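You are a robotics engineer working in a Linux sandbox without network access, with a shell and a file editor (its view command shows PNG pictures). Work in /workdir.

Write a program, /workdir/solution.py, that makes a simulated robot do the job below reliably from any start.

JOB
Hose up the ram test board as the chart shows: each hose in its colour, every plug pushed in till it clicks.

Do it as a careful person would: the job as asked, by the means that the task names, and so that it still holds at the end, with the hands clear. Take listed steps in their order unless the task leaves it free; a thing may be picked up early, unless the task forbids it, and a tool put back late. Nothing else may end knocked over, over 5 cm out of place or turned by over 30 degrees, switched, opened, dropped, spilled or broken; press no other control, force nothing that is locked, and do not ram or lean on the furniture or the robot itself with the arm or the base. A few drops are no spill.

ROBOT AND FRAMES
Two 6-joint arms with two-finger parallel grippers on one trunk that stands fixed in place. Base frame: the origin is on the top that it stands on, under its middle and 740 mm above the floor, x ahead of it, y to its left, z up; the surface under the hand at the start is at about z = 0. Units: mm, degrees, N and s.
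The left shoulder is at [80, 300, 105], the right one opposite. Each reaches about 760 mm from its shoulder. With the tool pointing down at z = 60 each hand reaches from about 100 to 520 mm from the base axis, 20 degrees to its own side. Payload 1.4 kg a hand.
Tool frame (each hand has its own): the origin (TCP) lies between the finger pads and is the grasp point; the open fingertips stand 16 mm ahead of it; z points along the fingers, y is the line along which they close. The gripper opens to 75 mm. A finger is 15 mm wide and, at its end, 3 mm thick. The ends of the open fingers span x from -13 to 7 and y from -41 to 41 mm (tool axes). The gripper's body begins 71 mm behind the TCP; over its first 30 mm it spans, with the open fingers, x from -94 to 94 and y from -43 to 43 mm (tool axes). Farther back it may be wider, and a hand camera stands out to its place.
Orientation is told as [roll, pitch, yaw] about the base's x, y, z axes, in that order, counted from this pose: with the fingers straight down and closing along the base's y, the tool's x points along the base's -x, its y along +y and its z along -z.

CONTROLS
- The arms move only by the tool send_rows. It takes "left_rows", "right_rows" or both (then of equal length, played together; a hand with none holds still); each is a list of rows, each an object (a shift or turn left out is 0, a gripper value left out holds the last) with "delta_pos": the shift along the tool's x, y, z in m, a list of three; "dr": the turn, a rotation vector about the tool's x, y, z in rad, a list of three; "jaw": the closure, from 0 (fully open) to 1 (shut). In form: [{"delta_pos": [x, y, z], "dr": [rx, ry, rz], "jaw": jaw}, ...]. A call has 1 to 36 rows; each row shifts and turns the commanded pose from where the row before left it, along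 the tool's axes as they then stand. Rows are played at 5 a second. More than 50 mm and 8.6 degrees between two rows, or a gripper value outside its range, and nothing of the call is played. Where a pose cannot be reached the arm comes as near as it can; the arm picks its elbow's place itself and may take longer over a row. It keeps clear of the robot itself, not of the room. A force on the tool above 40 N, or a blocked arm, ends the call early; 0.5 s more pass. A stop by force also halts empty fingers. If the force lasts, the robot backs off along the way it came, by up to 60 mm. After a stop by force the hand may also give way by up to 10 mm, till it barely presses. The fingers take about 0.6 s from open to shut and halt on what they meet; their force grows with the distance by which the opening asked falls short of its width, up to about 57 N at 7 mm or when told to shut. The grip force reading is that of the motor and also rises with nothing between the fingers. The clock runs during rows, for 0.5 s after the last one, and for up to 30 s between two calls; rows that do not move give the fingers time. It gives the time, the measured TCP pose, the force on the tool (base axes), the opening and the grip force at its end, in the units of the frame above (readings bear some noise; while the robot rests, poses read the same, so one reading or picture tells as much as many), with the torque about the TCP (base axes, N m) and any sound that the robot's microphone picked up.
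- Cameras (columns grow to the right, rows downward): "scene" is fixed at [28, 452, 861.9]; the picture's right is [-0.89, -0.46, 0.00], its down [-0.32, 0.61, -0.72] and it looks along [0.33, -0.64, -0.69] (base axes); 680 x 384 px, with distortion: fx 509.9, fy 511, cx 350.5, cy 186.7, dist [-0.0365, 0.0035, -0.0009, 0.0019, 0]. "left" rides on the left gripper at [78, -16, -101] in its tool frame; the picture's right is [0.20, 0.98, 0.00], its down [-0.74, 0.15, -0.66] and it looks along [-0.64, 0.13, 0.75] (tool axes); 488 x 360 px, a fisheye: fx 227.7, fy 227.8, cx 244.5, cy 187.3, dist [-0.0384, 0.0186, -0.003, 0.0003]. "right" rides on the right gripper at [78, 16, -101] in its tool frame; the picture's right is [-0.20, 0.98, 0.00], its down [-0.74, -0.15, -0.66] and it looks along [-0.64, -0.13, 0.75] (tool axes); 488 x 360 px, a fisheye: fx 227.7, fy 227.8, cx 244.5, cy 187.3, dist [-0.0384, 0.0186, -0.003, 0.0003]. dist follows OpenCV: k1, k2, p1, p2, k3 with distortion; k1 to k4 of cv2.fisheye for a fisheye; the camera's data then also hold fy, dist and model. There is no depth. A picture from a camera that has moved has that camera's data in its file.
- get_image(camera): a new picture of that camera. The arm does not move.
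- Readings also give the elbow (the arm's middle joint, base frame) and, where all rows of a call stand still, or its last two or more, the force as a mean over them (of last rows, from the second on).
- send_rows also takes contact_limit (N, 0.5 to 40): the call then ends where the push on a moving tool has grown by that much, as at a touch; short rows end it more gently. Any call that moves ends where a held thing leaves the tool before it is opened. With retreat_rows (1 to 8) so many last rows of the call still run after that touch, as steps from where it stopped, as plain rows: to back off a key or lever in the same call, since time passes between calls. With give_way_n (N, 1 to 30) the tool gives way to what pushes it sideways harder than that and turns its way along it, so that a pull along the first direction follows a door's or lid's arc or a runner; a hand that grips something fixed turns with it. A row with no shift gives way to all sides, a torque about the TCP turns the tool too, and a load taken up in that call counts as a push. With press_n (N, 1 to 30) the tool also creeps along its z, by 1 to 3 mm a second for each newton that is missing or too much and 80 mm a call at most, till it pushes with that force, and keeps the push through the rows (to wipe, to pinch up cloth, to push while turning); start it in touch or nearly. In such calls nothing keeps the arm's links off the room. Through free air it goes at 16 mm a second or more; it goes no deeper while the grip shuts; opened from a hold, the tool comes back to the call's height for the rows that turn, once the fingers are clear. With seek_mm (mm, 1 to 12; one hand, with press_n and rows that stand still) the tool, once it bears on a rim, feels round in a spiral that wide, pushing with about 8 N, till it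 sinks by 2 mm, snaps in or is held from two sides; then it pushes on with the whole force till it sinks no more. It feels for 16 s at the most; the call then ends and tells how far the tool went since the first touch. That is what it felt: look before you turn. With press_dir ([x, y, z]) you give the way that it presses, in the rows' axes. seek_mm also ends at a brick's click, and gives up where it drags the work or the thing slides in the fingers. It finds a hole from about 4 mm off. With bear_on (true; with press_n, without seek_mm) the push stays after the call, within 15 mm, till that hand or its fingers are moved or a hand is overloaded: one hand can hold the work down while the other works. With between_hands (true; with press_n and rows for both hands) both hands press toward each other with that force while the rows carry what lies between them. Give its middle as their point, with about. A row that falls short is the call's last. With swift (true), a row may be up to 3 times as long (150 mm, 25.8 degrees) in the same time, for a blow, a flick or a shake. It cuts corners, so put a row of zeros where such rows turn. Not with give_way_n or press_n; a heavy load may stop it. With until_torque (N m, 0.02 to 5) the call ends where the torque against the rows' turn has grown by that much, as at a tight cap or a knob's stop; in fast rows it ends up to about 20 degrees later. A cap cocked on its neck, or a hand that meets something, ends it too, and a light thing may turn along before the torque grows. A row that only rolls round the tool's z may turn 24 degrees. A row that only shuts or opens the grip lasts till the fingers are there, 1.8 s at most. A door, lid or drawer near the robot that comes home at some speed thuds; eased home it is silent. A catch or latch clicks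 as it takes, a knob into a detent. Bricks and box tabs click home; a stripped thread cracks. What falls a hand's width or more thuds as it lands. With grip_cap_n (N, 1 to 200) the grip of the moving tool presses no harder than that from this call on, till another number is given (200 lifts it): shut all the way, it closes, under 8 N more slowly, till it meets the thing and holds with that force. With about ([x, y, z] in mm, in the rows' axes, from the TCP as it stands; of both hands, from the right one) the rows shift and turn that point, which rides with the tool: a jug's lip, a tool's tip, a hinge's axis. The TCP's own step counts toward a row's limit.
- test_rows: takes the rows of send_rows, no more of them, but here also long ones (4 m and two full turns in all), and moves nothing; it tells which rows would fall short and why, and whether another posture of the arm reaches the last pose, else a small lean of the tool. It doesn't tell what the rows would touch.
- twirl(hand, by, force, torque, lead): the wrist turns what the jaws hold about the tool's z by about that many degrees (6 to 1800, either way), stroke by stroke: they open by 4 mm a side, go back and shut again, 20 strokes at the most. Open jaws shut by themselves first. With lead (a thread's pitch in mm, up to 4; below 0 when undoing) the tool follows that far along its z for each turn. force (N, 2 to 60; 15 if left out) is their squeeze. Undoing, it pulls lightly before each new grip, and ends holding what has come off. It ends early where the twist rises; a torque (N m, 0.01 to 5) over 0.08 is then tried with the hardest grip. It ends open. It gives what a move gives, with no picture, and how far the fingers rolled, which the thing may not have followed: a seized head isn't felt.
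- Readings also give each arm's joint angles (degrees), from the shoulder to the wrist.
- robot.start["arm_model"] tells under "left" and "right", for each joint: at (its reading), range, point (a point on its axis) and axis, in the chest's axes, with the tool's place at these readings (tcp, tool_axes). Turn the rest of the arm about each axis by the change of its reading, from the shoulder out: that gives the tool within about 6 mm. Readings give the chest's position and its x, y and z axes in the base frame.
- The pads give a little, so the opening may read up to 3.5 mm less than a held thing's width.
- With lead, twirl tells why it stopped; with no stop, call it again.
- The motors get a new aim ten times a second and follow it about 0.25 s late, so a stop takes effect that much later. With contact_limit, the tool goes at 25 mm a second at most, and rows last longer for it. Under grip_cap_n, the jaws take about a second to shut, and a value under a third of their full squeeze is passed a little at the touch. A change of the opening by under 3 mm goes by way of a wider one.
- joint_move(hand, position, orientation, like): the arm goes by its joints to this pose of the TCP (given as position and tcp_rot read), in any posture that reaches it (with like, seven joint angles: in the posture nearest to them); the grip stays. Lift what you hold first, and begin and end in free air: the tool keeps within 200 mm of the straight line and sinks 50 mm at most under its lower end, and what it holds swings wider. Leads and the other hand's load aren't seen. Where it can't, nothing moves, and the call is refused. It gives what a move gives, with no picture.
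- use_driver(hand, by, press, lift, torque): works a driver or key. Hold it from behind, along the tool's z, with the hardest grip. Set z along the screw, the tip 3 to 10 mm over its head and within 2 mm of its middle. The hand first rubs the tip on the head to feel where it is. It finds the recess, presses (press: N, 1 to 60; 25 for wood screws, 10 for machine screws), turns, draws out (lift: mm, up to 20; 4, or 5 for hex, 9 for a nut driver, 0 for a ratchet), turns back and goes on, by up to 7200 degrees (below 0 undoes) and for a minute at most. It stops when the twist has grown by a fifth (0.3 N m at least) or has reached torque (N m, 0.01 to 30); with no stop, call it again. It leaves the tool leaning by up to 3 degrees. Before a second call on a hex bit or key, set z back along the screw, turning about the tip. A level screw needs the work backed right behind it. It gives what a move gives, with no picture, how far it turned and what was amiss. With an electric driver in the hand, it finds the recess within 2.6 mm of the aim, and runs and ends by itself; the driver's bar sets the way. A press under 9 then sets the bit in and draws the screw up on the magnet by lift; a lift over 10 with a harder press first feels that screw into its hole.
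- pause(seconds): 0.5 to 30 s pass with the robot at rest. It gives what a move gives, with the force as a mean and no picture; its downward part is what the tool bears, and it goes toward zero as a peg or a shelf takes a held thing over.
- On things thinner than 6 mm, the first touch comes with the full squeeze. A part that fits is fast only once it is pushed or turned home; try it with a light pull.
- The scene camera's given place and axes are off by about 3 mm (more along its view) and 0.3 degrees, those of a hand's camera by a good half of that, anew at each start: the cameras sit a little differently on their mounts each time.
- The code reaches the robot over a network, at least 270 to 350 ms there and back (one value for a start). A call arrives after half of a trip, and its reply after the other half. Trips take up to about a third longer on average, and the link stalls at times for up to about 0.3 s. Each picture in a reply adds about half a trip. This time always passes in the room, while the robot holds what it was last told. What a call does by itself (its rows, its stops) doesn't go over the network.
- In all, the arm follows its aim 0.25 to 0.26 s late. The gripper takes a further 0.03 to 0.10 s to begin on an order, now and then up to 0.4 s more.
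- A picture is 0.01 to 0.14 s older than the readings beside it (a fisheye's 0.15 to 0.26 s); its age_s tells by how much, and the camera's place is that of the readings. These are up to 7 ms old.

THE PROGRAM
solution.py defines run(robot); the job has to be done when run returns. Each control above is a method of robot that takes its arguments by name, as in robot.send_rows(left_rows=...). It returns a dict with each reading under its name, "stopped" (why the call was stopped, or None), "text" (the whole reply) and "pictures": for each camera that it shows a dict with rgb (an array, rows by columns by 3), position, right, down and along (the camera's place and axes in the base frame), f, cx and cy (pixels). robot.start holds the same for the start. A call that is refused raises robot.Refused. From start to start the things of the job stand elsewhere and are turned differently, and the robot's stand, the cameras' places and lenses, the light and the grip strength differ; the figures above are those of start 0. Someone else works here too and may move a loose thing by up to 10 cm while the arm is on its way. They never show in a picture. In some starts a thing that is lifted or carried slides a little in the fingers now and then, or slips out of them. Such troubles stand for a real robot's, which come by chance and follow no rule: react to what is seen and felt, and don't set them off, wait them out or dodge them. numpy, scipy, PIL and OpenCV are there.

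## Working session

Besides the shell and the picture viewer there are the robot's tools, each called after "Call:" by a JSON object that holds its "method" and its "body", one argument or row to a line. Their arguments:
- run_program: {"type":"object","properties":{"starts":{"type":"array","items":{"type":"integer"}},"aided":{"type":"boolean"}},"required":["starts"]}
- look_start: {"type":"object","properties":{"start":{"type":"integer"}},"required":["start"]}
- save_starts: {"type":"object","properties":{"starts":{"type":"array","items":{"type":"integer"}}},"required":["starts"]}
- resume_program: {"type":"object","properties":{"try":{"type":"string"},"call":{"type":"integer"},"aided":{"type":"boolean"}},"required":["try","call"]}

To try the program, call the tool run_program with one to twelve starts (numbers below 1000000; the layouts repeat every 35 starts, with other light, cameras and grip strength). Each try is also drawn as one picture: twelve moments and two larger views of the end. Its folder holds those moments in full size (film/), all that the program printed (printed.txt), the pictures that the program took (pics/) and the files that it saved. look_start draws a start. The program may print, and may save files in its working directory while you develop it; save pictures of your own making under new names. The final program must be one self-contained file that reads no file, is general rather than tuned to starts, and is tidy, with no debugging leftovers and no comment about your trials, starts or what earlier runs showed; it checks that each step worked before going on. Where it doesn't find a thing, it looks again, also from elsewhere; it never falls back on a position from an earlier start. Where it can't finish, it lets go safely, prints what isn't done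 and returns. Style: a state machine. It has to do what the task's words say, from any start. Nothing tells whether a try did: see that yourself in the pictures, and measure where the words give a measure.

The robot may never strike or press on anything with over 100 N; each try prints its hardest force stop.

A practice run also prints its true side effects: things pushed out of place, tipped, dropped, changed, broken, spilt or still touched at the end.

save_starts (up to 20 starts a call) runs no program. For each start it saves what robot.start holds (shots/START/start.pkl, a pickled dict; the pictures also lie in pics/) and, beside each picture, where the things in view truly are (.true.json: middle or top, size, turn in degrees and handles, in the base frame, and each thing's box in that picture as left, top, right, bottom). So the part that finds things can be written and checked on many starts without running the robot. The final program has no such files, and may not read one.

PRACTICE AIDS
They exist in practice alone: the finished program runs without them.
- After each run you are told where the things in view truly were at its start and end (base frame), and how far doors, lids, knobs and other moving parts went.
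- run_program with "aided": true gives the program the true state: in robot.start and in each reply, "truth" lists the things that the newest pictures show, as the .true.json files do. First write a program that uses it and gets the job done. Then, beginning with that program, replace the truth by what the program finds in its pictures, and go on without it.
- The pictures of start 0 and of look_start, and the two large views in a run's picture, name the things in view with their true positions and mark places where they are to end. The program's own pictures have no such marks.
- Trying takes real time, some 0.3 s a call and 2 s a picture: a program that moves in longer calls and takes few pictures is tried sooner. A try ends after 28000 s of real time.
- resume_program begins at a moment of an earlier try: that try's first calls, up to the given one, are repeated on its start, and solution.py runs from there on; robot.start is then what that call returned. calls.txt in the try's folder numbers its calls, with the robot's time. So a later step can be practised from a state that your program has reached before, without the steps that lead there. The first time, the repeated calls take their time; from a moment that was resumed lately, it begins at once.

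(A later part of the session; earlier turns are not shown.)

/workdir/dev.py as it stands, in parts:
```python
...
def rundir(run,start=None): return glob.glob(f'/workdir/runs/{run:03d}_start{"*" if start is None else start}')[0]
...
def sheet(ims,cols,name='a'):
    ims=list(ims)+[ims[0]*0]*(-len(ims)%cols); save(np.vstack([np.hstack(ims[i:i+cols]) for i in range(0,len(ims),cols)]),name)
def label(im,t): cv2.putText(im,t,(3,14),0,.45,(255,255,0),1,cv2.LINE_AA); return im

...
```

```bash
cd /workdir; for s in 35 39 41 42 44 45 47 51 56 64; do echo == $s; grep -E "PORT|felt|push|does not go" runs/016_start$s/log.txt | grep -v SETBACK.*cut | sed 's/^\[[0-9]* [0-9]*\] *//; s/ op [0-9.]*//; s/  */ /g; s/\[ /[/g' | awk '/^PORT/{printf "\n"} {printf "%s; ", $0}' | sed 's/push 14 [^;]*snap;/SNAP14/; s/push 18 [^;]*snap;/SNAP18/; s/crowd //; s/ hover//' | cut -c1-330; echo; done
```

```text
== 35

PORT P right hd 70 slant 56 0.00 [-0.3 1.1 6.7] lean [0.1 -0.2] truth [-1.7 1.7 0.3] z 71.0 tilt 1; felt 9 [-0.1 -1.1 -2.5] lean [-0. 0.3] ; SNAP14 
PORT OUT left hd -35 slant 63 0.00 [-0.7 0.2 5.7] lean [0.6 -0.4] truth [-2.1 -0.5 1.3] z 71.0 tilt 3; felt 9 [2.4 -1.6 -2. ] lean [-0.1 0.1] ; SNAP14 

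== 39

PORT P right hd 65 slant 58 0.00 [-0.6 0.6 7.1] lean [0.5 -0.2] truth [-5. -0.2 1.9] z 73.0 tilt 8; felt 9 [-2.4 -1.1 -1.8] lean [0.6 -0.1] ; push 14 [-1.8 -1.7 -1. ] lean [-0.3 -0.7] truth [-4.9 0.6 2. ] z 65.0 tilt 7; push 18 [-1.6 -1.9 -0.9] lean [-0.5 -0.1] truth [-6. 0.1 1.9] z 65.0 tilt 7; 
PORT P right hd 65 slant 58 0.00 [-0.2 0.5 6.9] lean [0.7 -0.4] truth [-4.6 0.5 2.1] z 73.0 tilt 8; felt 11 [-0.6 0.3 -1.4] lean [0.5 -0. ] ; push 14 [0.1 0.4 -1.5] lean [-0.1 -0.5] truth [-5.1 -0.8 2.5] z 65.0 tilt 7; push 18 [0.3 -0. -1.2] lean [-0.6 0.2] truth [-4.2 -0.2 2.2] z 65.0 tilt 6; 
PORT P right hd 65 slant 58 0.00 [-2.5 -0.4 10.3] lean [7.4 -0.2] truth [-5.2 -0. 2.9] z 77.0 tilt 14; felt 13 [-4.7 0.1 -2.8] lean [8.2 -0.2] ; push 14 [-2.9 2. -1.6] lean [7.1 -0.3] truth [-5.6 -0.6 1.8] z 64.0 tilt 14; push 18 [-3.3 0.3 -1.7] lean [6.6 -0.1] truth [-4.6 0. 1.8] z 64.0 tilt 14; 
PORT P right hd 65 slant 58 0.00 [1.6 0.6 5.8] lean [-6.4 -0.3] truth [-4.7 -0.2 1.3] z 71.0 tilt 1; felt 13 [3. -1.5 -1.1] lean [-6.9 0. ] ; push 14 [4.2 -1. -0.7] lean [-8. -0.2] truth [-4.6 -0.9 1.9] z 65.0 tilt 2; SNAP18 
PORT OUT left hd -35 slant 56 0.00 [0.6 -0.3 6.2] lean [0.9 -0.1] truth [-1.7 0.1 -1.1] z 69.0 tilt 1; felt 9 [0.7 -1. -3.2] lean [0.7 -0. ] ; SNAP14 

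== 41

PORT P right hd 60 slant 56 0.00 [0.7 -0.3 8.1] lean [0.5 -0.3] truth [1.7 -0.9 0.9] z 73.0 tilt 1; felt 9 [-2.2 1.7 -4.3] lean [1.1 -0.9] ; SNAP14 
PORT OUT left hd -35 slant 56 0.00 [-0.5 1. 7.2] lean [0.8 -0.4] truth [-4.1 -0.6 -0.2] z 71.0 tilt 4; felt 9 [3.2 -0.9 -1.2] lean [0. 0.] ; SNAP14 

== 42

PORT P right hd 30 slant 56 0.00 [-0. -0.1 7.3] lean [0.3 0.5] truth [3.5 -1.3 -0.3] z 71.0 tilt 2; felt 9 [-2.4 0.1 -3.7] lean [0.8 0.5] ; 
PORT P right hd 30 slant 56 0.78 [0.4 0.7 7.8] lean [0.3 0.3] truth [4.1 -0.3 0.2] z 72.0 tilt 2; felt 11 [-2.6 0.2 -3.6] lean [1.2 0.7] ; 
PORT OUT left hd -35 slant 58 0.00 [-1.4 -0.6 5.8] lean [0.4 -0.6] truth [0.3 1. 1.2] z 71.0 tilt 2; felt 9 [1. -0.3 -2. ] lean [-0. -0.3] ; SNAP14 
PORT NOSE1 right hd 116 slant 52 0.96 [7.5 7.7 14. ] lean [-6.2 -1.5] truth [4. 2.5 4.1] z 80.0 tilt 7; felt 9 [6.6 10.3 0.3] lean [-5.9 -2.6] ; push 14 [10.3 11.9 -1.2] lean [-6.2 -1.5] truth [3.7 1.6 4.3] z 65.0 tilt 7; push 18 [11.1 12.3 -1.1] lean [-6.4 -1.2] truth [3.4 1.9 4.2] z 65.0 tilt 7; 
PORT NOSE1 right hd 116 slant 52 0.46 [6.1 9.3 11.5] lean [-4.4 -2.4] truth [3. 2.1 4.6] z 78.0 tilt 5; felt 11 [4.7 10.2 -0.3] lean [-4.1 -3.2] ; push 14 [10.5 12.8 -0.7] lean [-5.1 -1.9] truth [3.1 0.8 4.8] z 66.0 tilt 6; push 18 [9.5 14.3 -1. ] lean [-4.8 -1.8] truth [3. 2. 4.1] z 65.0 tilt 5; 
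PORT NOSE1 right hd 119 slant 52 0.03 [1.8 13.5 11.2] lean [3.5 -5. ] truth [3.3 1.7 3.9] z 77.0 tilt 5; felt 13 [0.3 14.2 -0.7] lean [3.8 -5.7] ; push 14 [4.8 16.8 -1. ] lean [2.8 -3.7] truth [1.8 1.6 4. ] z 65.0 tilt 3; push 18 [5.3 17.5 -1. ] lean [3. -3.3] truth [1.6 1.7 4. ] z 65.0 tilt 3; 
PORT NOSE1 right hd 114 slant 52 0.95 [8.6 5.8 12.9] lean [-11.2 -0.7] truth [3.2 1.6 5.5] z 80.0 tilt 11; felt 13 [7.4 6.4 -0. ] lean [-10.7 -1. ] ; push 14 [10.7 5. -0. ] lean [-11.7 0.4] truth [3.9 1. 5.5] z 67.0 tilt 12; push 18 [11.9 4.9 0.3] lean [-11.3 0.9] truth [2.9 1.9 5.2] z 67.0 tilt 13; 
PORT NOSE1 right hd 115 slant 52 0.24 [5.3 8.4 11.5] lean [-3.8 -2.1] truth [3.9 1.6 5.6] z 79.0 tilt 4; felt 17 [4.7 10. -0.8] lean [-3.5 -3. ] ; push 14 [9.3 13.3 -1.5] lean [-4.1 -1.8] truth [2.8 0.9 4.5] z 65.0 tilt 5; push 18 [9.8 14.1 -1.3] lean [-4.2 -1.5] truth [2.8 0.9 5.3] z 66.0 tilt 5; SETBACK plug_first the plug doe
PORT NOSE1 right hd 111 slant 52 0.00 [0.5 0.9 7.1] lean [-0. -0.5] truth [-0.1 -0. 1.9] z 71.0 tilt 1; felt 9 [-0.5 -0.5 -1.5] lean [-0.1 -0.3] ; SNAP14 
PORT B1 left hd -15 slant 56 0.26 [0.1 -0.4 8.9] lean [0.2 -0.2] truth [1.7 0.5 1.1] z 74.0 tilt 2; felt 9 [-0.4 0.4 -2.5] lean [0.4 -0.5] ; SNAP14 

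== 44

PORT P right hd 70 slant 56 0.00 [-1.3 1.1 5.3] lean [1.1 -0.4] truth [-2.8 0.3 -0.3] z 69.0 tilt 4; felt 9 [2.9 0.9 -1.5] lean [0.3 -0. ] ; SNAP14 
PORT OUT left hd -60 slant 64 0.00 [-0.3 -0.9 6.9] lean [0.3 -0.1] truth [-1.3 0.2 -0.9] z 70.0 tilt 4; felt 9 [-0.1 0.1 -2.7] lean [0.2 -0.2] ; SNAP14 
PORT NOSE1 right hd 76 slant 51 0.04 [0.2 1.3 8.3] lean [0.5 -0.5] truth [6.2 -0.1 6.7] z 77.0 tilt 1; felt 9 [-0.8 0.6 -3.6] lean [0.7 -0.4] ; push 14 [0.6 0.8 -3.4] lean [-0.2 -0.7] truth [6.3 -0.5 6.4] z 65.0 tilt 0; push 18 [-0.2 2.2 -3.9] lean [0. -0.4] truth [5.8 -1.2 6.9] z 65.0 tilt 0; 
PORT NOSE1 right hd 75 slant 51 0.00 [-1.1 0.4 6.9] lean [0.7 -0.4] truth [6.5 0.5 6.1] z 75.0 tilt 1; felt 11 [-6.6 1.3 -6.8] lean [2. -1.3] ; push 14 [-6. 2.1 -8.5] lean [0.5 -1.1] truth [5.3 -1.4 5.5] z 59.0 tilt 1; push 18 [-6.6 0.4 -8.9] lean [0.5 -0.8] truth [5.9 0.2 5.9] z 59.0 tilt 1; 
PORT NOSE1 right hd 75 slant 51 0.00 [-4.7 -1.3 9.9] lean [8.1 -0.4] truth [6.1 -1.2 5.3] z 77.0 tilt 9; felt 13 [-7.1 1.2 -5.6] lean [8.9 -1.3] ; push 14 [-7. 2.2 -8.8] lean [7.7 -1.8] truth [6.9 -1.5 5. ] z 58.0 tilt 9; push 18 [-6.7 2.4 -9.5] lean [7.5 -1.2] truth [6.7 -2. 5.7] z 58.0 tilt 8; 
PORT NOSE1 right hd 75 slant 51 0.00 [11.2 -0.9 18.7] lean [-6.1 -0.4] truth [6.3 0.3 6.4] z 87.0 tilt 5; felt 13 [3.3 3.4 -3.6] lean [-3.7 -1.8] ; push 14 [8.1 4.4 0. ] lean [-5.2 -1.3] truth [5.3 -1.7 5.1] z 67.0 tilt 4; push 18 [9.7 4.1 5.2] lean [-6. -0.8] truth [5.8 -0.9 6. ] z 73.0 tilt 5; 
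PORT NOSE1 right hd 75 slant 51 0.04 [-0.8 0.8 8.3] lean [0.6 -0.3] truth [6.2 0.2 5.7] z 76.0 tilt 2; felt 17 [-6.4 2.4 -7.6] lean [1.9 -1.4] ; push 14 [-6.1 2.3 -9. ] lean [0.3 -0.8] truth [5.5 -1.8 6. ] z 59.0 tilt 1; push 18 [-6. 2.1 -8.8] lean [-0.2 -0.4] truth [5.6 -1.8 5.8] z 59.0 tilt 1; SETBACK plug_first the plug does 
PORT NOSE1 right hd 76 slant 52 0.00 [-0.3 0.4 5.7] lean [0.4 -0.4] truth [7.9 0.1 7.3] z 75.0 tilt 2; felt 9 [-0.9 0.2 -5. ] lean [0.8 -0.3] ; push 14 [0.9 0.5 -4.5] lean [-0.2 -0.8] truth [8.4 -1.6 7.5] z 65.0 tilt 1; push 18 [2. -1.3 -4.1] lean [-0.6 -0.1] truth [8.5 0.3 7.1] z 65.0 tilt 2; 
PORT NOSE1 right hd 76 slant 52 0.00 [-0.8 1.6 5. ] lean [1. -0.5] truth [8.2 -1.1 7. ] z 74.0 tilt 1; felt 11 [-8.4 2.8 -7.1] lean [2.5 -1.5] ; SNAP14 
PORT B1 left hd -35 slant 65 0.00 [0.3 -0.1 6.4] lean [0.2 -0.2] truth [-2.4 -1.5 -1.4] z 69.0 tilt 8; felt 9 [2.7 -2.1 -1.1] lean [-0.4 0. ] ; SNAP14 

== 45

PORT P right hd 65 slant 56 0.00 [0.6 -0.2 7.2] lean [0.6 -0. ] truth [-0.4 -1. -0.2] z 71.0 tilt 2; felt 9 [-0.9 1.8 -2.2] lean [0.7 -0.2] ; SNAP14 
PORT OUT left hd -50 slant 62 0.00 [-0.3 -0.2 7.7] lean [0.2 -0.2] truth [-1.5 -2. -0.7] z 71.0 tilt 4; felt 9 [1.2 -0.3 -1.6] lean [0.2 -0.2] ; SNAP14 
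PORT NOSE1 right hd 75 slant 52 0.21 [-0.3 -0.7 7.8] lean [-0.1 -0.1] truth [-0.7 -0.8 4.2] z 74.0 tilt 2; felt 9 [-0.2 2. -4.3] lean [0.4 -0.2] ; push 14 [0.8 2.8 -8.6] lean [-0.3 -0.8] truth [-0.2 -1.7 4.6] z 58.0 tilt 2; push 18 [0.1 2.6 -8.4] lean [-0.1 -0.5] truth [0.4 -1.6 4.4] z 58.0 tilt 2; 
PORT NOSE1 right hd 75 slant 52 0.16 [-1.1 0.6 10.4] lean [0.6 -0.3] truth [0.4 0.1 3.6] z 76.0 tilt 3; felt 11 [-1.3 0.4 -3.4] lean [1. -0.3] ; push 14 [-0.3 1.6 -8.4] lean [0.2 -0.8] truth [0.7 -0.5 4.4] z 58.0 tilt 2; push 18 [0.2 2.7 -8.7] lean [0.3 -0.5] truth [0.1 -1.6 4.7] z 58.0 tilt 2; 
PORT NOSE1 right hd 75 slant 52 0.00 [-7.8 -1.2 21.4] lean [7.8 -0.2] truth [0.9 -0. 3.8] z 87.0 tilt 9; felt 13 [-15.7 4.8 1.8] lean [10.1 -1.7] ; push 14 [-19.3 6. 4.9] lean [8.3 -1. ] truth [0.2 -0.6 4.3] z 71.0 tilt 10; push 18 [-20.3 3.2 9.4] lean [7.9 -0.2] truth [0.6 0.3 3.8] z 75.0 tilt 9; 
PORT NOSE1 right hd 75 slant 52 0.39 [5. -0.6 11.4] lean [-6.6 -0.1] truth [-0.3 -1.2 3.7] z 77.0 tilt 5; felt 13 [0. 2.3 -5.4] lean [-5.3 -0.8] ; push 14 [1.2 2.6 -8.2] lean [-6. -0.8] truth [-0.5 -1.9 4.3] z 58.0 tilt 4; push 18 [0.2 0.6 -8.2] lean [-6.4 -0.3] truth [0.4 0.8 4.3] z 58.0 tilt 4; 
PORT NOSE1 right hd 76 slant 52 0.14 [-1.2 2. 8.3] lean [0.9 -0.5] truth [0.1 -0.3 4.7] z 75.0 tilt 3; felt 17 [-0.7 0.4 -1.9] lean [1.1 -0.2] ; push 14 [0.5 2.1 -7.7] lean [0.7 -0.8] truth [-0.3 -0.9 3.7] z 58.0 tilt 2; push 18 [-0.4 1.1 -7.7] lean [0.4 -0.2] truth [0.7 -0.1 3.7] z 58.0 tilt 2; SETBACK plug_first the plug does 
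PORT NOSE1 right hd 77 slant 52 0.00 [-1.2 1.5 6.3] lean [0.7 -0.7] truth [4.1 1.3 5.7] z 74.0 tilt 1; felt 9 [-4.2 1.3 -7. ] lean [1.6 -0.9] ; push 14 [-3.7 1.5 -10.9] lean [0.6 -0.9] truth [3. -0.5 5.9] z 57.0 tilt 1; push 18 [-4.5 0.8 -11.6] lean [0.5 -0.6] truth [3.8 0. 6.6] z 57.0 tilt 1; 
PORT NOSE1 right hd 77 slant 52 0.00 [-0.2 5. 19. ] lean [1.8 -0.9] truth [3. 1. 6.] z 87.0 tilt 0; felt 11 [-6.7 9.1 -2.2] lean [3.7 -2.3] ; push 14 [-6.4 11. -1.4] lean [2.2 -1.3] truth [3. -1.1 5.4] z 66.0 tilt 1; push 18 [-6.4 10.3 2.9] lean [1.8 -0.7] truth [2. -1. 5.1] z 70.0 tilt 0; 
PORT NOSE1 right hd 79 slant 52 0.17 [-4.8 3.2 4.7] lean [9.3 -1.7] truth [3.5 0.6 5.6] z 72.0 tilt 8; felt 13 [-4.9 0.7 -5.7] lean [9.5 -1.8] ; SNAP14 
PORT B1 left hd -35 slant 56 0.00 [0.2 0.9 8. ] lean [0.2 0.1] truth [-0. -1. 1.] z 73.0 tilt 1; felt 9 [-0.1 -0.4 -3.4] lean [0.4 -0. ] ; SNAP14 

== 47

PORT P right hd 70 slant 56 0.00 [-0.5 0.2 5.7] lean [0.8 -0.1] truth [-3.2 -1.2 0.3] z 70.0 tilt 4; felt 9 [2.8 0.3 -2.1] lean [0.1 0.2] ; SNAP14 
PORT OUT left hd -45 slant 64 0.00 [-0.9 0.3 5.9] lean [0.5 0.3] truth [-3.5 0.4 1.1] z 71.0 tilt 3; felt 9 [3.1 0. -0.2] lean [-0.5 -0.3] ; SNAP14 
PORT NOSE1 right hd 76 slant 52 0.00 [-1. 1.4 6.5] lean [0.8 -0.6] truth [9.1 0.8 5.5] z 74.0 tilt 5; felt 9 [-0.6 0.9 -3.9] lean [1. -0.6] ; push 14 [0.7 1.2 -3.3] lean [0.2 -0.6] truth [8. -1. 6.3] z 65.0 tilt 5; push 18 [1.2 0.5 -2.2] lean [0. 0.3] truth [8.8 -1.1 6.2] z 66.0 tilt 6; 
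PORT NOSE1 right hd 76 slant 52 0.00 [-1.5 -0.3 8.2] lean [1. -0.5] truth [9. 0.3 5.8] z 76.0 tilt 4; felt 11 [-3.2 0.2 -3.8] lean [1.5 -0.8] ; push 14 [-1.2 0.1 -2.4] lean [0.1 -0.5] truth [8.1 -0.3 5.4] z 65.0 tilt 5; push 18 [-2.3 -0.8 -2.6] lean [0.3 0. ] truth [9.1 0.4 5.6] z 65.0 tilt 5; 
PORT NOSE1 right hd 78 slant 52 0.09 [-6.3 2.6 3.4] lean [9.2 -1.6] truth [10. 1.4 4.9] z 70.0 tilt 4; felt 13 [-4. -0.1 -2.7] lean [8.6 -1.1] ; push 14 [-1.8 -0.3 -1.2] lean [7.2 -1.2] truth [8.2 -0.3 4.4] z 65.0 tilt 2; push 18 [-2.2 -0.9 -1.9] lean [8.1 -0.8] truth [9.2 0.3 5.1] z 65.0 tilt 3; 
PORT NOSE1 right hd 75 slant 52 0.06 [1.9 0.2 6. ] lean [-6. -0.5] truth [8.2 -0.1 6.1] z 74.0 tilt 11; felt 13 [0.2 1.1 -5.2] lean [-5.4 -0.7] ; push 14 [-0.1 -0.2 -4.1] lean [-6.4 -0.1] truth [9.1 0.9 6.2] z 64.0 tilt 12; push 18 [-1.1 2.6 -2.8] lean [-6.3 -0.2] truth [7.6 -0.4 5.9] z 65.0 tilt 12; 
PORT NOSE1 right hd 76 slant 52 0.00 [-0. 0.1 7.7] lean [1. -0.4] truth [9.2 1.4 6.3] z 76.0 tilt 5; felt 17 [-10.2 1.5 -7.5] lean [3. -1.8] ; SNAP14 
PORT B1 left hd -35 slant 56 0.00 [-1.1 0.1 7. ] lean [0.6 -0.2] truth [-0.1 -0.1 -0. ] z 71.0 tilt 5; felt 9 [1.4 0.4 -1.7] lean [0.2 0. ] ; SNAP14 
PORT TAIL1 right hd 75 slant 52 0.02 [-0.7 0.6 5.2] lean [0.2 -0. ] truth [0.4 -0.9 1.8] z 69.0 tilt 2; felt 9 [-0.8 -0. -1.8] lean [0.2 0.1] ; SNAP14 
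PORT A1 left hd -11 slant 60 0.00 [0.9 -2. 8.1] lean [0.3 0. ] truth [-3.5 0.1 1.9] z 74.0 tilt 2; felt 9 [3.4 -0.3 -1.7] lean [0. 0.3] ; SNAP14 
PORT TAIL2 right hd 73 slant 60 0.00 [3.3 2.7 12.2] lean [-3.4 0.4] truth [-3.6 1.6 2.9] z 77.0 tilt 2; felt 9 [2.7 5.3 -0.3] lean [-3.5 -0.3] ; push 14 [4.2 5.5 0. ] lean [-3.6 0.5] truth [-4.1 1. 3. ] z 65.0 tilt 3; push 18 [5.2 4.7 1. ] lean [-3.9 1.3] truth [-3.8 0.8 3. ] z 66.0 tilt 3; 
PORT TAIL2 right hd 73 slant 60 0.00 [3. 3. 11.] lean [-2.7 0.3] truth [-4.6 1. 2.1] z 75.0 tilt 2; felt 11 [2.9 7.2 0.1] lean [-2.4 -0.9] ; push 14 [7.4 6.1 2.7] lean [-3.3 0.6] truth [-4.6 1.3 1.3] z 66.0 tilt 2; 

== 51

PORT P right hd 65 slant 56 0.00 [-1.7 0. 7.1] lean [0.6 -0.2] truth [-0.1 -0.9 0.9] z 72.0 tilt 4; felt 9 [1.9 1.2 -0.5] lean [0.1 -0.3] ; SNAP14 
PORT OUT left hd -35 slant 60 0.00 [-0.4 -0.4 6.8] lean [0.2 -0.2] truth [-1. 0.9 2.2] z 73.0 tilt 2; felt 9 [1.7 -0.6 -2.1] lean [-0.2 0.1] ; SNAP14 
PORT NOSE1 right hd 88 slant 52 2.25 [11.3 9.6 16.7] lean [-7.9 -0.9] truth [1.6 0.9 5.5] z 84.0 tilt 4; felt 9 [9.5 15.7 1.5] lean [-7.6 -2.5] ; push 14 [18.2 20.9 2.5] lean [-8. -1.] truth [1.2 -0. 5.8] z 70.0 tilt 4; 
PORT NOSE1 right hd 90 slant 52 0.52 [6.2 17.2 11.1] lean [-2.8 -4.3] truth [2.3 1.2 5. ] z 78.0 tilt 4; felt 11 [7.5 17.3 2.9] lean [-3.6 -4.9] ; push 14 [10.5 25.8 -2. ] lean [-3.2 -4.6] truth [2.3 0. 5.1] z 65.0 tilt 3; push 18 [4. 35.2 -16.1] lean [-0.9 -6.5] truth [2.5 1. 5.2] z 51.0 tilt 7; 
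PORT NOSE1 right hd 83 slant 52 0.82 [3.8 -17.8 -0.7] lean [9. -4.] truth [0.6 0.8 3. ] z 64.0 tilt 15; felt 13 [2.1 -22.3 -11.8] lean [9.9 -3.4] ; push 14 [3.7 -34.3 -12. ] lean [9.1 -6.3] truth [1.6 0.1 4.4] z 54.0 tilt 15; push 18 [2. -33. -25.2] lean [10.7 -6.5] truth [0.3 -0.4 3.7] z 40.0 tilt 17; 
PORT NOSE1 right hd 76 slant 52 0.27 [2.8 2.9 5.7] lean [-6.4 -0.6] truth [-1.1 -3.1 2.4] z 70.0 tilt 1; 
PORT NOSE1 right hd 77 slant 52 0.43 [-1. 1.3 5.2] lean [1.4 -1. ] truth [-0.1 -1.3 2.8] z 70.0 tilt 7; felt 17 [2. 0.4 -3. ] lean [0.7 -0.8] ; SNAP14 
PORT B1 left hd -35 slant 56 0.00 [0.5 -1.2 9.7] lean [0.1 -0.1] truth [-0.7 0.2 1.3] z 75.0 tilt 0; felt 9 [1.4 0.3 -2.7] lean [0.2 -0.3] ; SNAP14 
PORT TAIL1 right hd 75 slant 52 0.18 [-0.1 0.7 6.2] lean [0.4 -0.4] truth [-1.4 -2.1 2.8] z 71.0 tilt 3; felt 9 [1.8 1.1 -2.5] lean [0. -0.2] ; SNAP14 
PORT A1 left hd -10 slant 61 0.00 [-0.4 -0.9 7.8] lean [0. -0.1] truth [-3.2 -0.5 2.2] z 74.0 tilt 0; felt 9 [-1.1 -1.8 -1.1] lean [0.1 0.2] ; push 14 [-1.2 -1.9 -1.3] lean [-1. 0.3] truth [-2.1 0.4 2.3] z 65.0 tilt 2; SNAP18 
PORT TAIL2 right hd 67 slant 62 0.00 [1.4 2.5 8.8] lean [-2.2 -0.1] truth [0.8 0.2 3.2] z 74.0 tilt 1; felt 9 [1.6 3.7 -1.8] lean [-2.1 -0.4] ; push 14 [4.5 4.2 -1. ] lean [-2.5 0.4] truth [-0.3 -1. 4. ] z 65.0 tilt 2; 

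== 56

PORT P right hd 65 slant 56 0.00 [-1.3 -0.4 7.4] lean [0.7 -0.3] truth [-0. 1.2 1.6] z 73.0 tilt 3; felt 9 [-1.3 -0.7 -4.4] lean [1. -0.2] ; SNAP14 
PORT OUT left hd -35 slant 62 0.00 [-1.5 0.3 7.2] lean [0.6 -0.2] truth [-1. 2.2 0.8] z 72.0 tilt 6; felt 9 [0.7 -0.5 -2.1] lean [0.6 0.1] ; SNAP14 
PORT NOSE1 right hd 76 slant 52 0.00 [-0.2 2.8 6.8] lean [0.1 -0.5] truth [0.1 0.8 3.2] z 72.0 tilt 2; felt 9 [1.1 -0.5 -3.3] lean [-0.3 0.2] ; SNAP14 
PORT B1 left hd -35 slant 56 0.00 [-1. 0.5 6.4] lean [0.1 -0. ] truth [3.9 3. -0.4] z 70.0 tilt 1; felt 9 [-2. -0.1 -3.2] lean [0.5 0. ] ; SNAP14 
PORT TAIL1 right hd 75 slant 52 0.00 [0. -0.8 7.1] lean [0.3 -0. ] truth [3.7 0.8 4.9] z 74.0 tilt 2; felt 9 [-3.5 -0.2 -4.9] lean [1.1 -0.4] ; SNAP14 
PORT A1 left hd -5 slant 58 0.00 [0.2 0.3 6.7] lean [0.3 -0.1] truth [-2.3 0.8 1.3] z 72.0 tilt 3; felt 9 [2.8 -1.6 -2.9] lean [-0.3 0.8] ; SNAP14 
PORT TAIL2 right hd 77 slant 62 0.58 [2.8 2.1 11. ] lean [-2.9 0.1] truth [-1.2 2.7 5. ] z 78.0 tilt 1; felt 9 [2.5 5.4 -3.2] lean [-2.4 -0.8] ; push 14 [6.6 7.1 -1.9] lean [-3. 0.2] truth [-2.7 1.3 4.9] z 65.0 tilt 1; push 18 [5.4 5.7 -2.4] lean [-2.9 0.2] truth [-1.5 2.8 5.4] z 65.0 tilt 1; 
PORT TAIL2 right hd 77 slant 62 0.44 [1.8 1.5 10.6] lean [-1.8 -0. ] truth [-1.4 2.2 4.4] z 77.0 tilt 2; felt 11 [1.4 7.1 -2.2] lean [-1.5 -1.4] ; push 14 [4.3 7.6 -1.2] lean [-2.5 0.2] truth [-2.9 1.4 4.2] z 65.0 tilt 1; push 18 [3.3 8. -1.8] lean [-1.9 0.5] truth [-1.4 2. 4.8] z 65.0 tilt 2; 
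PORT TAIL2 right hd 78 slant 62 0.00 [0.2 3.3 10. ] lean [4.8 -0.8] truth [-1.4 1.8 5.1] z 77.0 tilt 8; felt 13 [-0.6 7. -3.3] lean [5. -1.9] ; push 14 [3.7 9.4 -2. ] lean [4.5 -0.9] truth [-2.6 0.4 5. ] z 65.0 tilt 7; push 18 [2.2 7.7 -1.8] lean [4.3 -0.1] truth [-1.5 2.8 4.9] z 65.0 tilt 7; 
PORT TAIL2 right hd 76 slant 62 0.98 [4.6 1. 9.9] lean [-8.2 -0.2] truth [-2.6 1.6 4.3] z 76.0 tilt 5; felt 13 [4. 4.3 -0.8] lean [-7.9 -1. ] ; push 14 [6.1 1.8 1.6] lean [-8.7 0.9] truth [-2.2 1.8 4.7] z 68.0 tilt 6; push 18 [5.1 -0.8 -0. ] lean [-7.8 2. ] truth [-1.6 4. 5.2] z 67.0 tilt 6; 
PORT TAIL2 right hd 76 slant 62 0.38 [2.5 2.3 10.4] lean [-1.6 -0.1] truth [-2.2 1.4 4.6] z 77.0 tilt 2; felt 17 [2.7 5.1 -2.4] lean [-1.5 -0.5] ; push 14 [4.9 6.2 -2.4] lean [-2. 0.1] truth [-3.2 0.8 5.4] z 65.0 tilt 2; push 18 [5.2 6. -1.6] lean [-2. 0.7] truth [-2.6 1.1 4.7] z 65.0 tilt 2; SETBACK plug_first the plug does not
PORT TAIL2 right hd 75 slant 56 0.00 [-0.1 1.7 6.7] lean [-0.1 -0.4] truth [2.5 -0.3 2.3] z 71.0 tilt 2; felt 9 [-2.2 -0.3 -3.2] lean [0.2 -0.1] ; SNAP14 
PORT A2 left hd -20 slant 58 0.00 [0.5 1. 6.3] lean [0.5 -0.3] truth [1.4 1. 2.7] z 73.0 tilt 1; felt 9 [1. 0.6 -4.3] lean [0.6 -0.3] ; 

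== 64

PORT P right hd 65 slant 56 0.00 [-0.1 -0.4 7.9] lean [0.2 -0.2] truth [-1.7 -1.7 -0.9] z 71.0 tilt 3; felt 9 [1.7 -0.1 -1.5] lean [-0.3 -0.1] ; SNAP14 
PORT OUT left hd -20 slant 56 0.00 [-0.4 0.3 6.7] lean [0.4 -0.4] truth [0.1 0.4 0.3] z 71.0 tilt 2; 
PORT OUT left hd -20 slant 56 0.77 [-0.8 0.9 6.4] lean [0.3 -0.1] truth [0.1 0.6 -0.4] z 70.0 tilt 2; 
PORT OUT left hd -20 slant 56 0.52 [-3.7 1. 6.7] lean [7.4 -0.6] truth [-0.5 0.3 -0.6] z 70.0 tilt 8; felt 13 [1.1 -0.9 -1. ] lean [6.5 -0.3] ; 
PORT OUT left hd -20 slant 56 0.56 [2.9 0.8 6.6] lean [-6.4 -0.9] truth [0.2 0.3 0.6] z 71.0 tilt 9; 
PORT OUT left hd -19 slant 56 0.72 [-0.5 0.8 5.2] lean [0.7 -1.1] truth [0.1 0.1 -0.2] z 69.0 tilt 2; SETBACK plug_second the plug does not go into OUT line [1487, 1455] ['push_in']; 
```

```bash
cd /workdir; grep -h -E "PORT (TAIL2|NOSE1)" runs/016_start{42,47,51,56}/log.txt | cut -c1-60 | tr '\n' ';'; cat > q33.py <<'E'
from dev import *
ims=[]
for a in sys.argv[2:]:
    s,ns=a.split(':'); d=rundir(int(sys.argv[1]),int(s))
    for n in map(int,ns.split(',')):
        f=min(glob.glob(d+'/pics/*.png'),key=lambda f:abs(int(os.path.basename(f).split('_')[0])-n-.1))
        ims.append(label(cv2.resize(cv2.imread(f)[...,::-1],(488,360)),f'{s}:{os.path.basename(f)}'))
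sheet(ims,3)
E
ls runs/016_start{47,51,56,42}/film | tr '\n' ' '; ls runs/016_start56/pics | tail -5; grep -c . runs/016_start56/calls.txt
```

```text
[185 671]   PORT NOSE1 right hd 116 slant 52 crowd 0.96 hove;[195 706]   PORT NOSE1 right hd 116 slant 52 crowd 0.46 hove;[206 748]   PORT NOSE1 right hd 119 slant 52 crowd 0.03 hove;[217 791]   PORT NOSE1 right hd 114 slant 52 crowd 0.95 hove;[228 834]   PORT NOSE1 right hd 115 slant 52 crowd 0.24 hove;[268 1001]   PORT NOSE1 right hd 111 slant 52 crowd 0.00 hov;[176 639]   PORT NOSE1 right hd 76 slant 52 crowd 0.00 hover;[186 672]   PORT NOSE1 right hd 76 slant 52 crowd 0.00 hover;[197 715]   PORT NOSE1 right hd 78 slant 52 crowd 0.09 hover;[208 758]   PORT NOSE1 right hd 75 slant 52 crowd 0.06 hover;[219 800]   PORT NOSE1 right hd 76 slant 52 crowd 0.00 hover;[357 1341]   PORT TAIL2 right hd 73 slant 60 crowd 0.00 hove;[367 1376]   PORT TAIL2 right hd 73 slant 60 crowd 0.00 hove;[195 712]   PORT NOSE1 right hd 88 slant 52 crowd 2.25 hover;[205 744]   PORT NOSE1 right hd 90 slant 52 crowd 0.52 hover;[216 788]   PORT NOSE1 right hd 83 slant 52 crowd 0.82 hover;[227 831]   PORT NOSE1 right hd 76 slant 52 crowd 0.27 hover;[234 847]   PORT NOSE1 right hd 77 slant 52 crowd 0.43 hover;[366 1380]   PORT TAIL2 right hd 67 slant 62 crowd 0.00 hove;[170 599]   PORT NOSE1 right hd 76 slant 52 crowd 0.00 hover;[285 1026]   PORT TAIL2 right hd 77 slant 62 crowd 0.58 hove;[295 1061]   PORT TAIL2 right hd 77 slant 62 crowd 0.44 hove;[306 1104]   PORT TAIL2 right hd 78 slant 62 crowd 0.00 hove;[317 1147]   PORT TAIL2 right hd 76 slant 62 crowd 0.98 hove;[328 1190]   PORT TAIL2 right hd 76 slant 62 crowd 0.38 hove;[370 1350]   PORT TAIL2 right hd 75 slant 56 crowd 0.00 hove;runs/016_start42/film: 00_0s.png 01_46s.png 02_97s.png 03_152s.png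 04_224s.png 05_337s.png 06_423s.png 07_592s.png 08_821s.png 09_1023s.png 10_1203s.png 11_1401s.png  runs/016_start47/film: 00_0s.png 01_46s.png 02_97s.png 03_136s.png 04_211s.png 05_311s.png 06_449s.png 07_625s.png 08_878s.png 09_1030s.png 10_1219s.png 11_1406s.png  runs/016_start51/film: 00_0s.png 01_47s.png 02_94s.png 03_153s.png 04_229s.png 05_336s.png 06_422s.png 07_591s.png 08_825s.png 09_1023s.png 10_1205s.png 11_1402s.png  runs/016_start56/film: 00_0s.png 01_45s.png 02_84s.png 03_131s.png 04_199s.png 05_305s.png 06_480s.png 07_663s.png 08_872s.png 09_1026s.png 10_1207s.png 11_1405s.png 427_right.png
435_left.json
435_left.png
439_left.json
439_left.png
384
```

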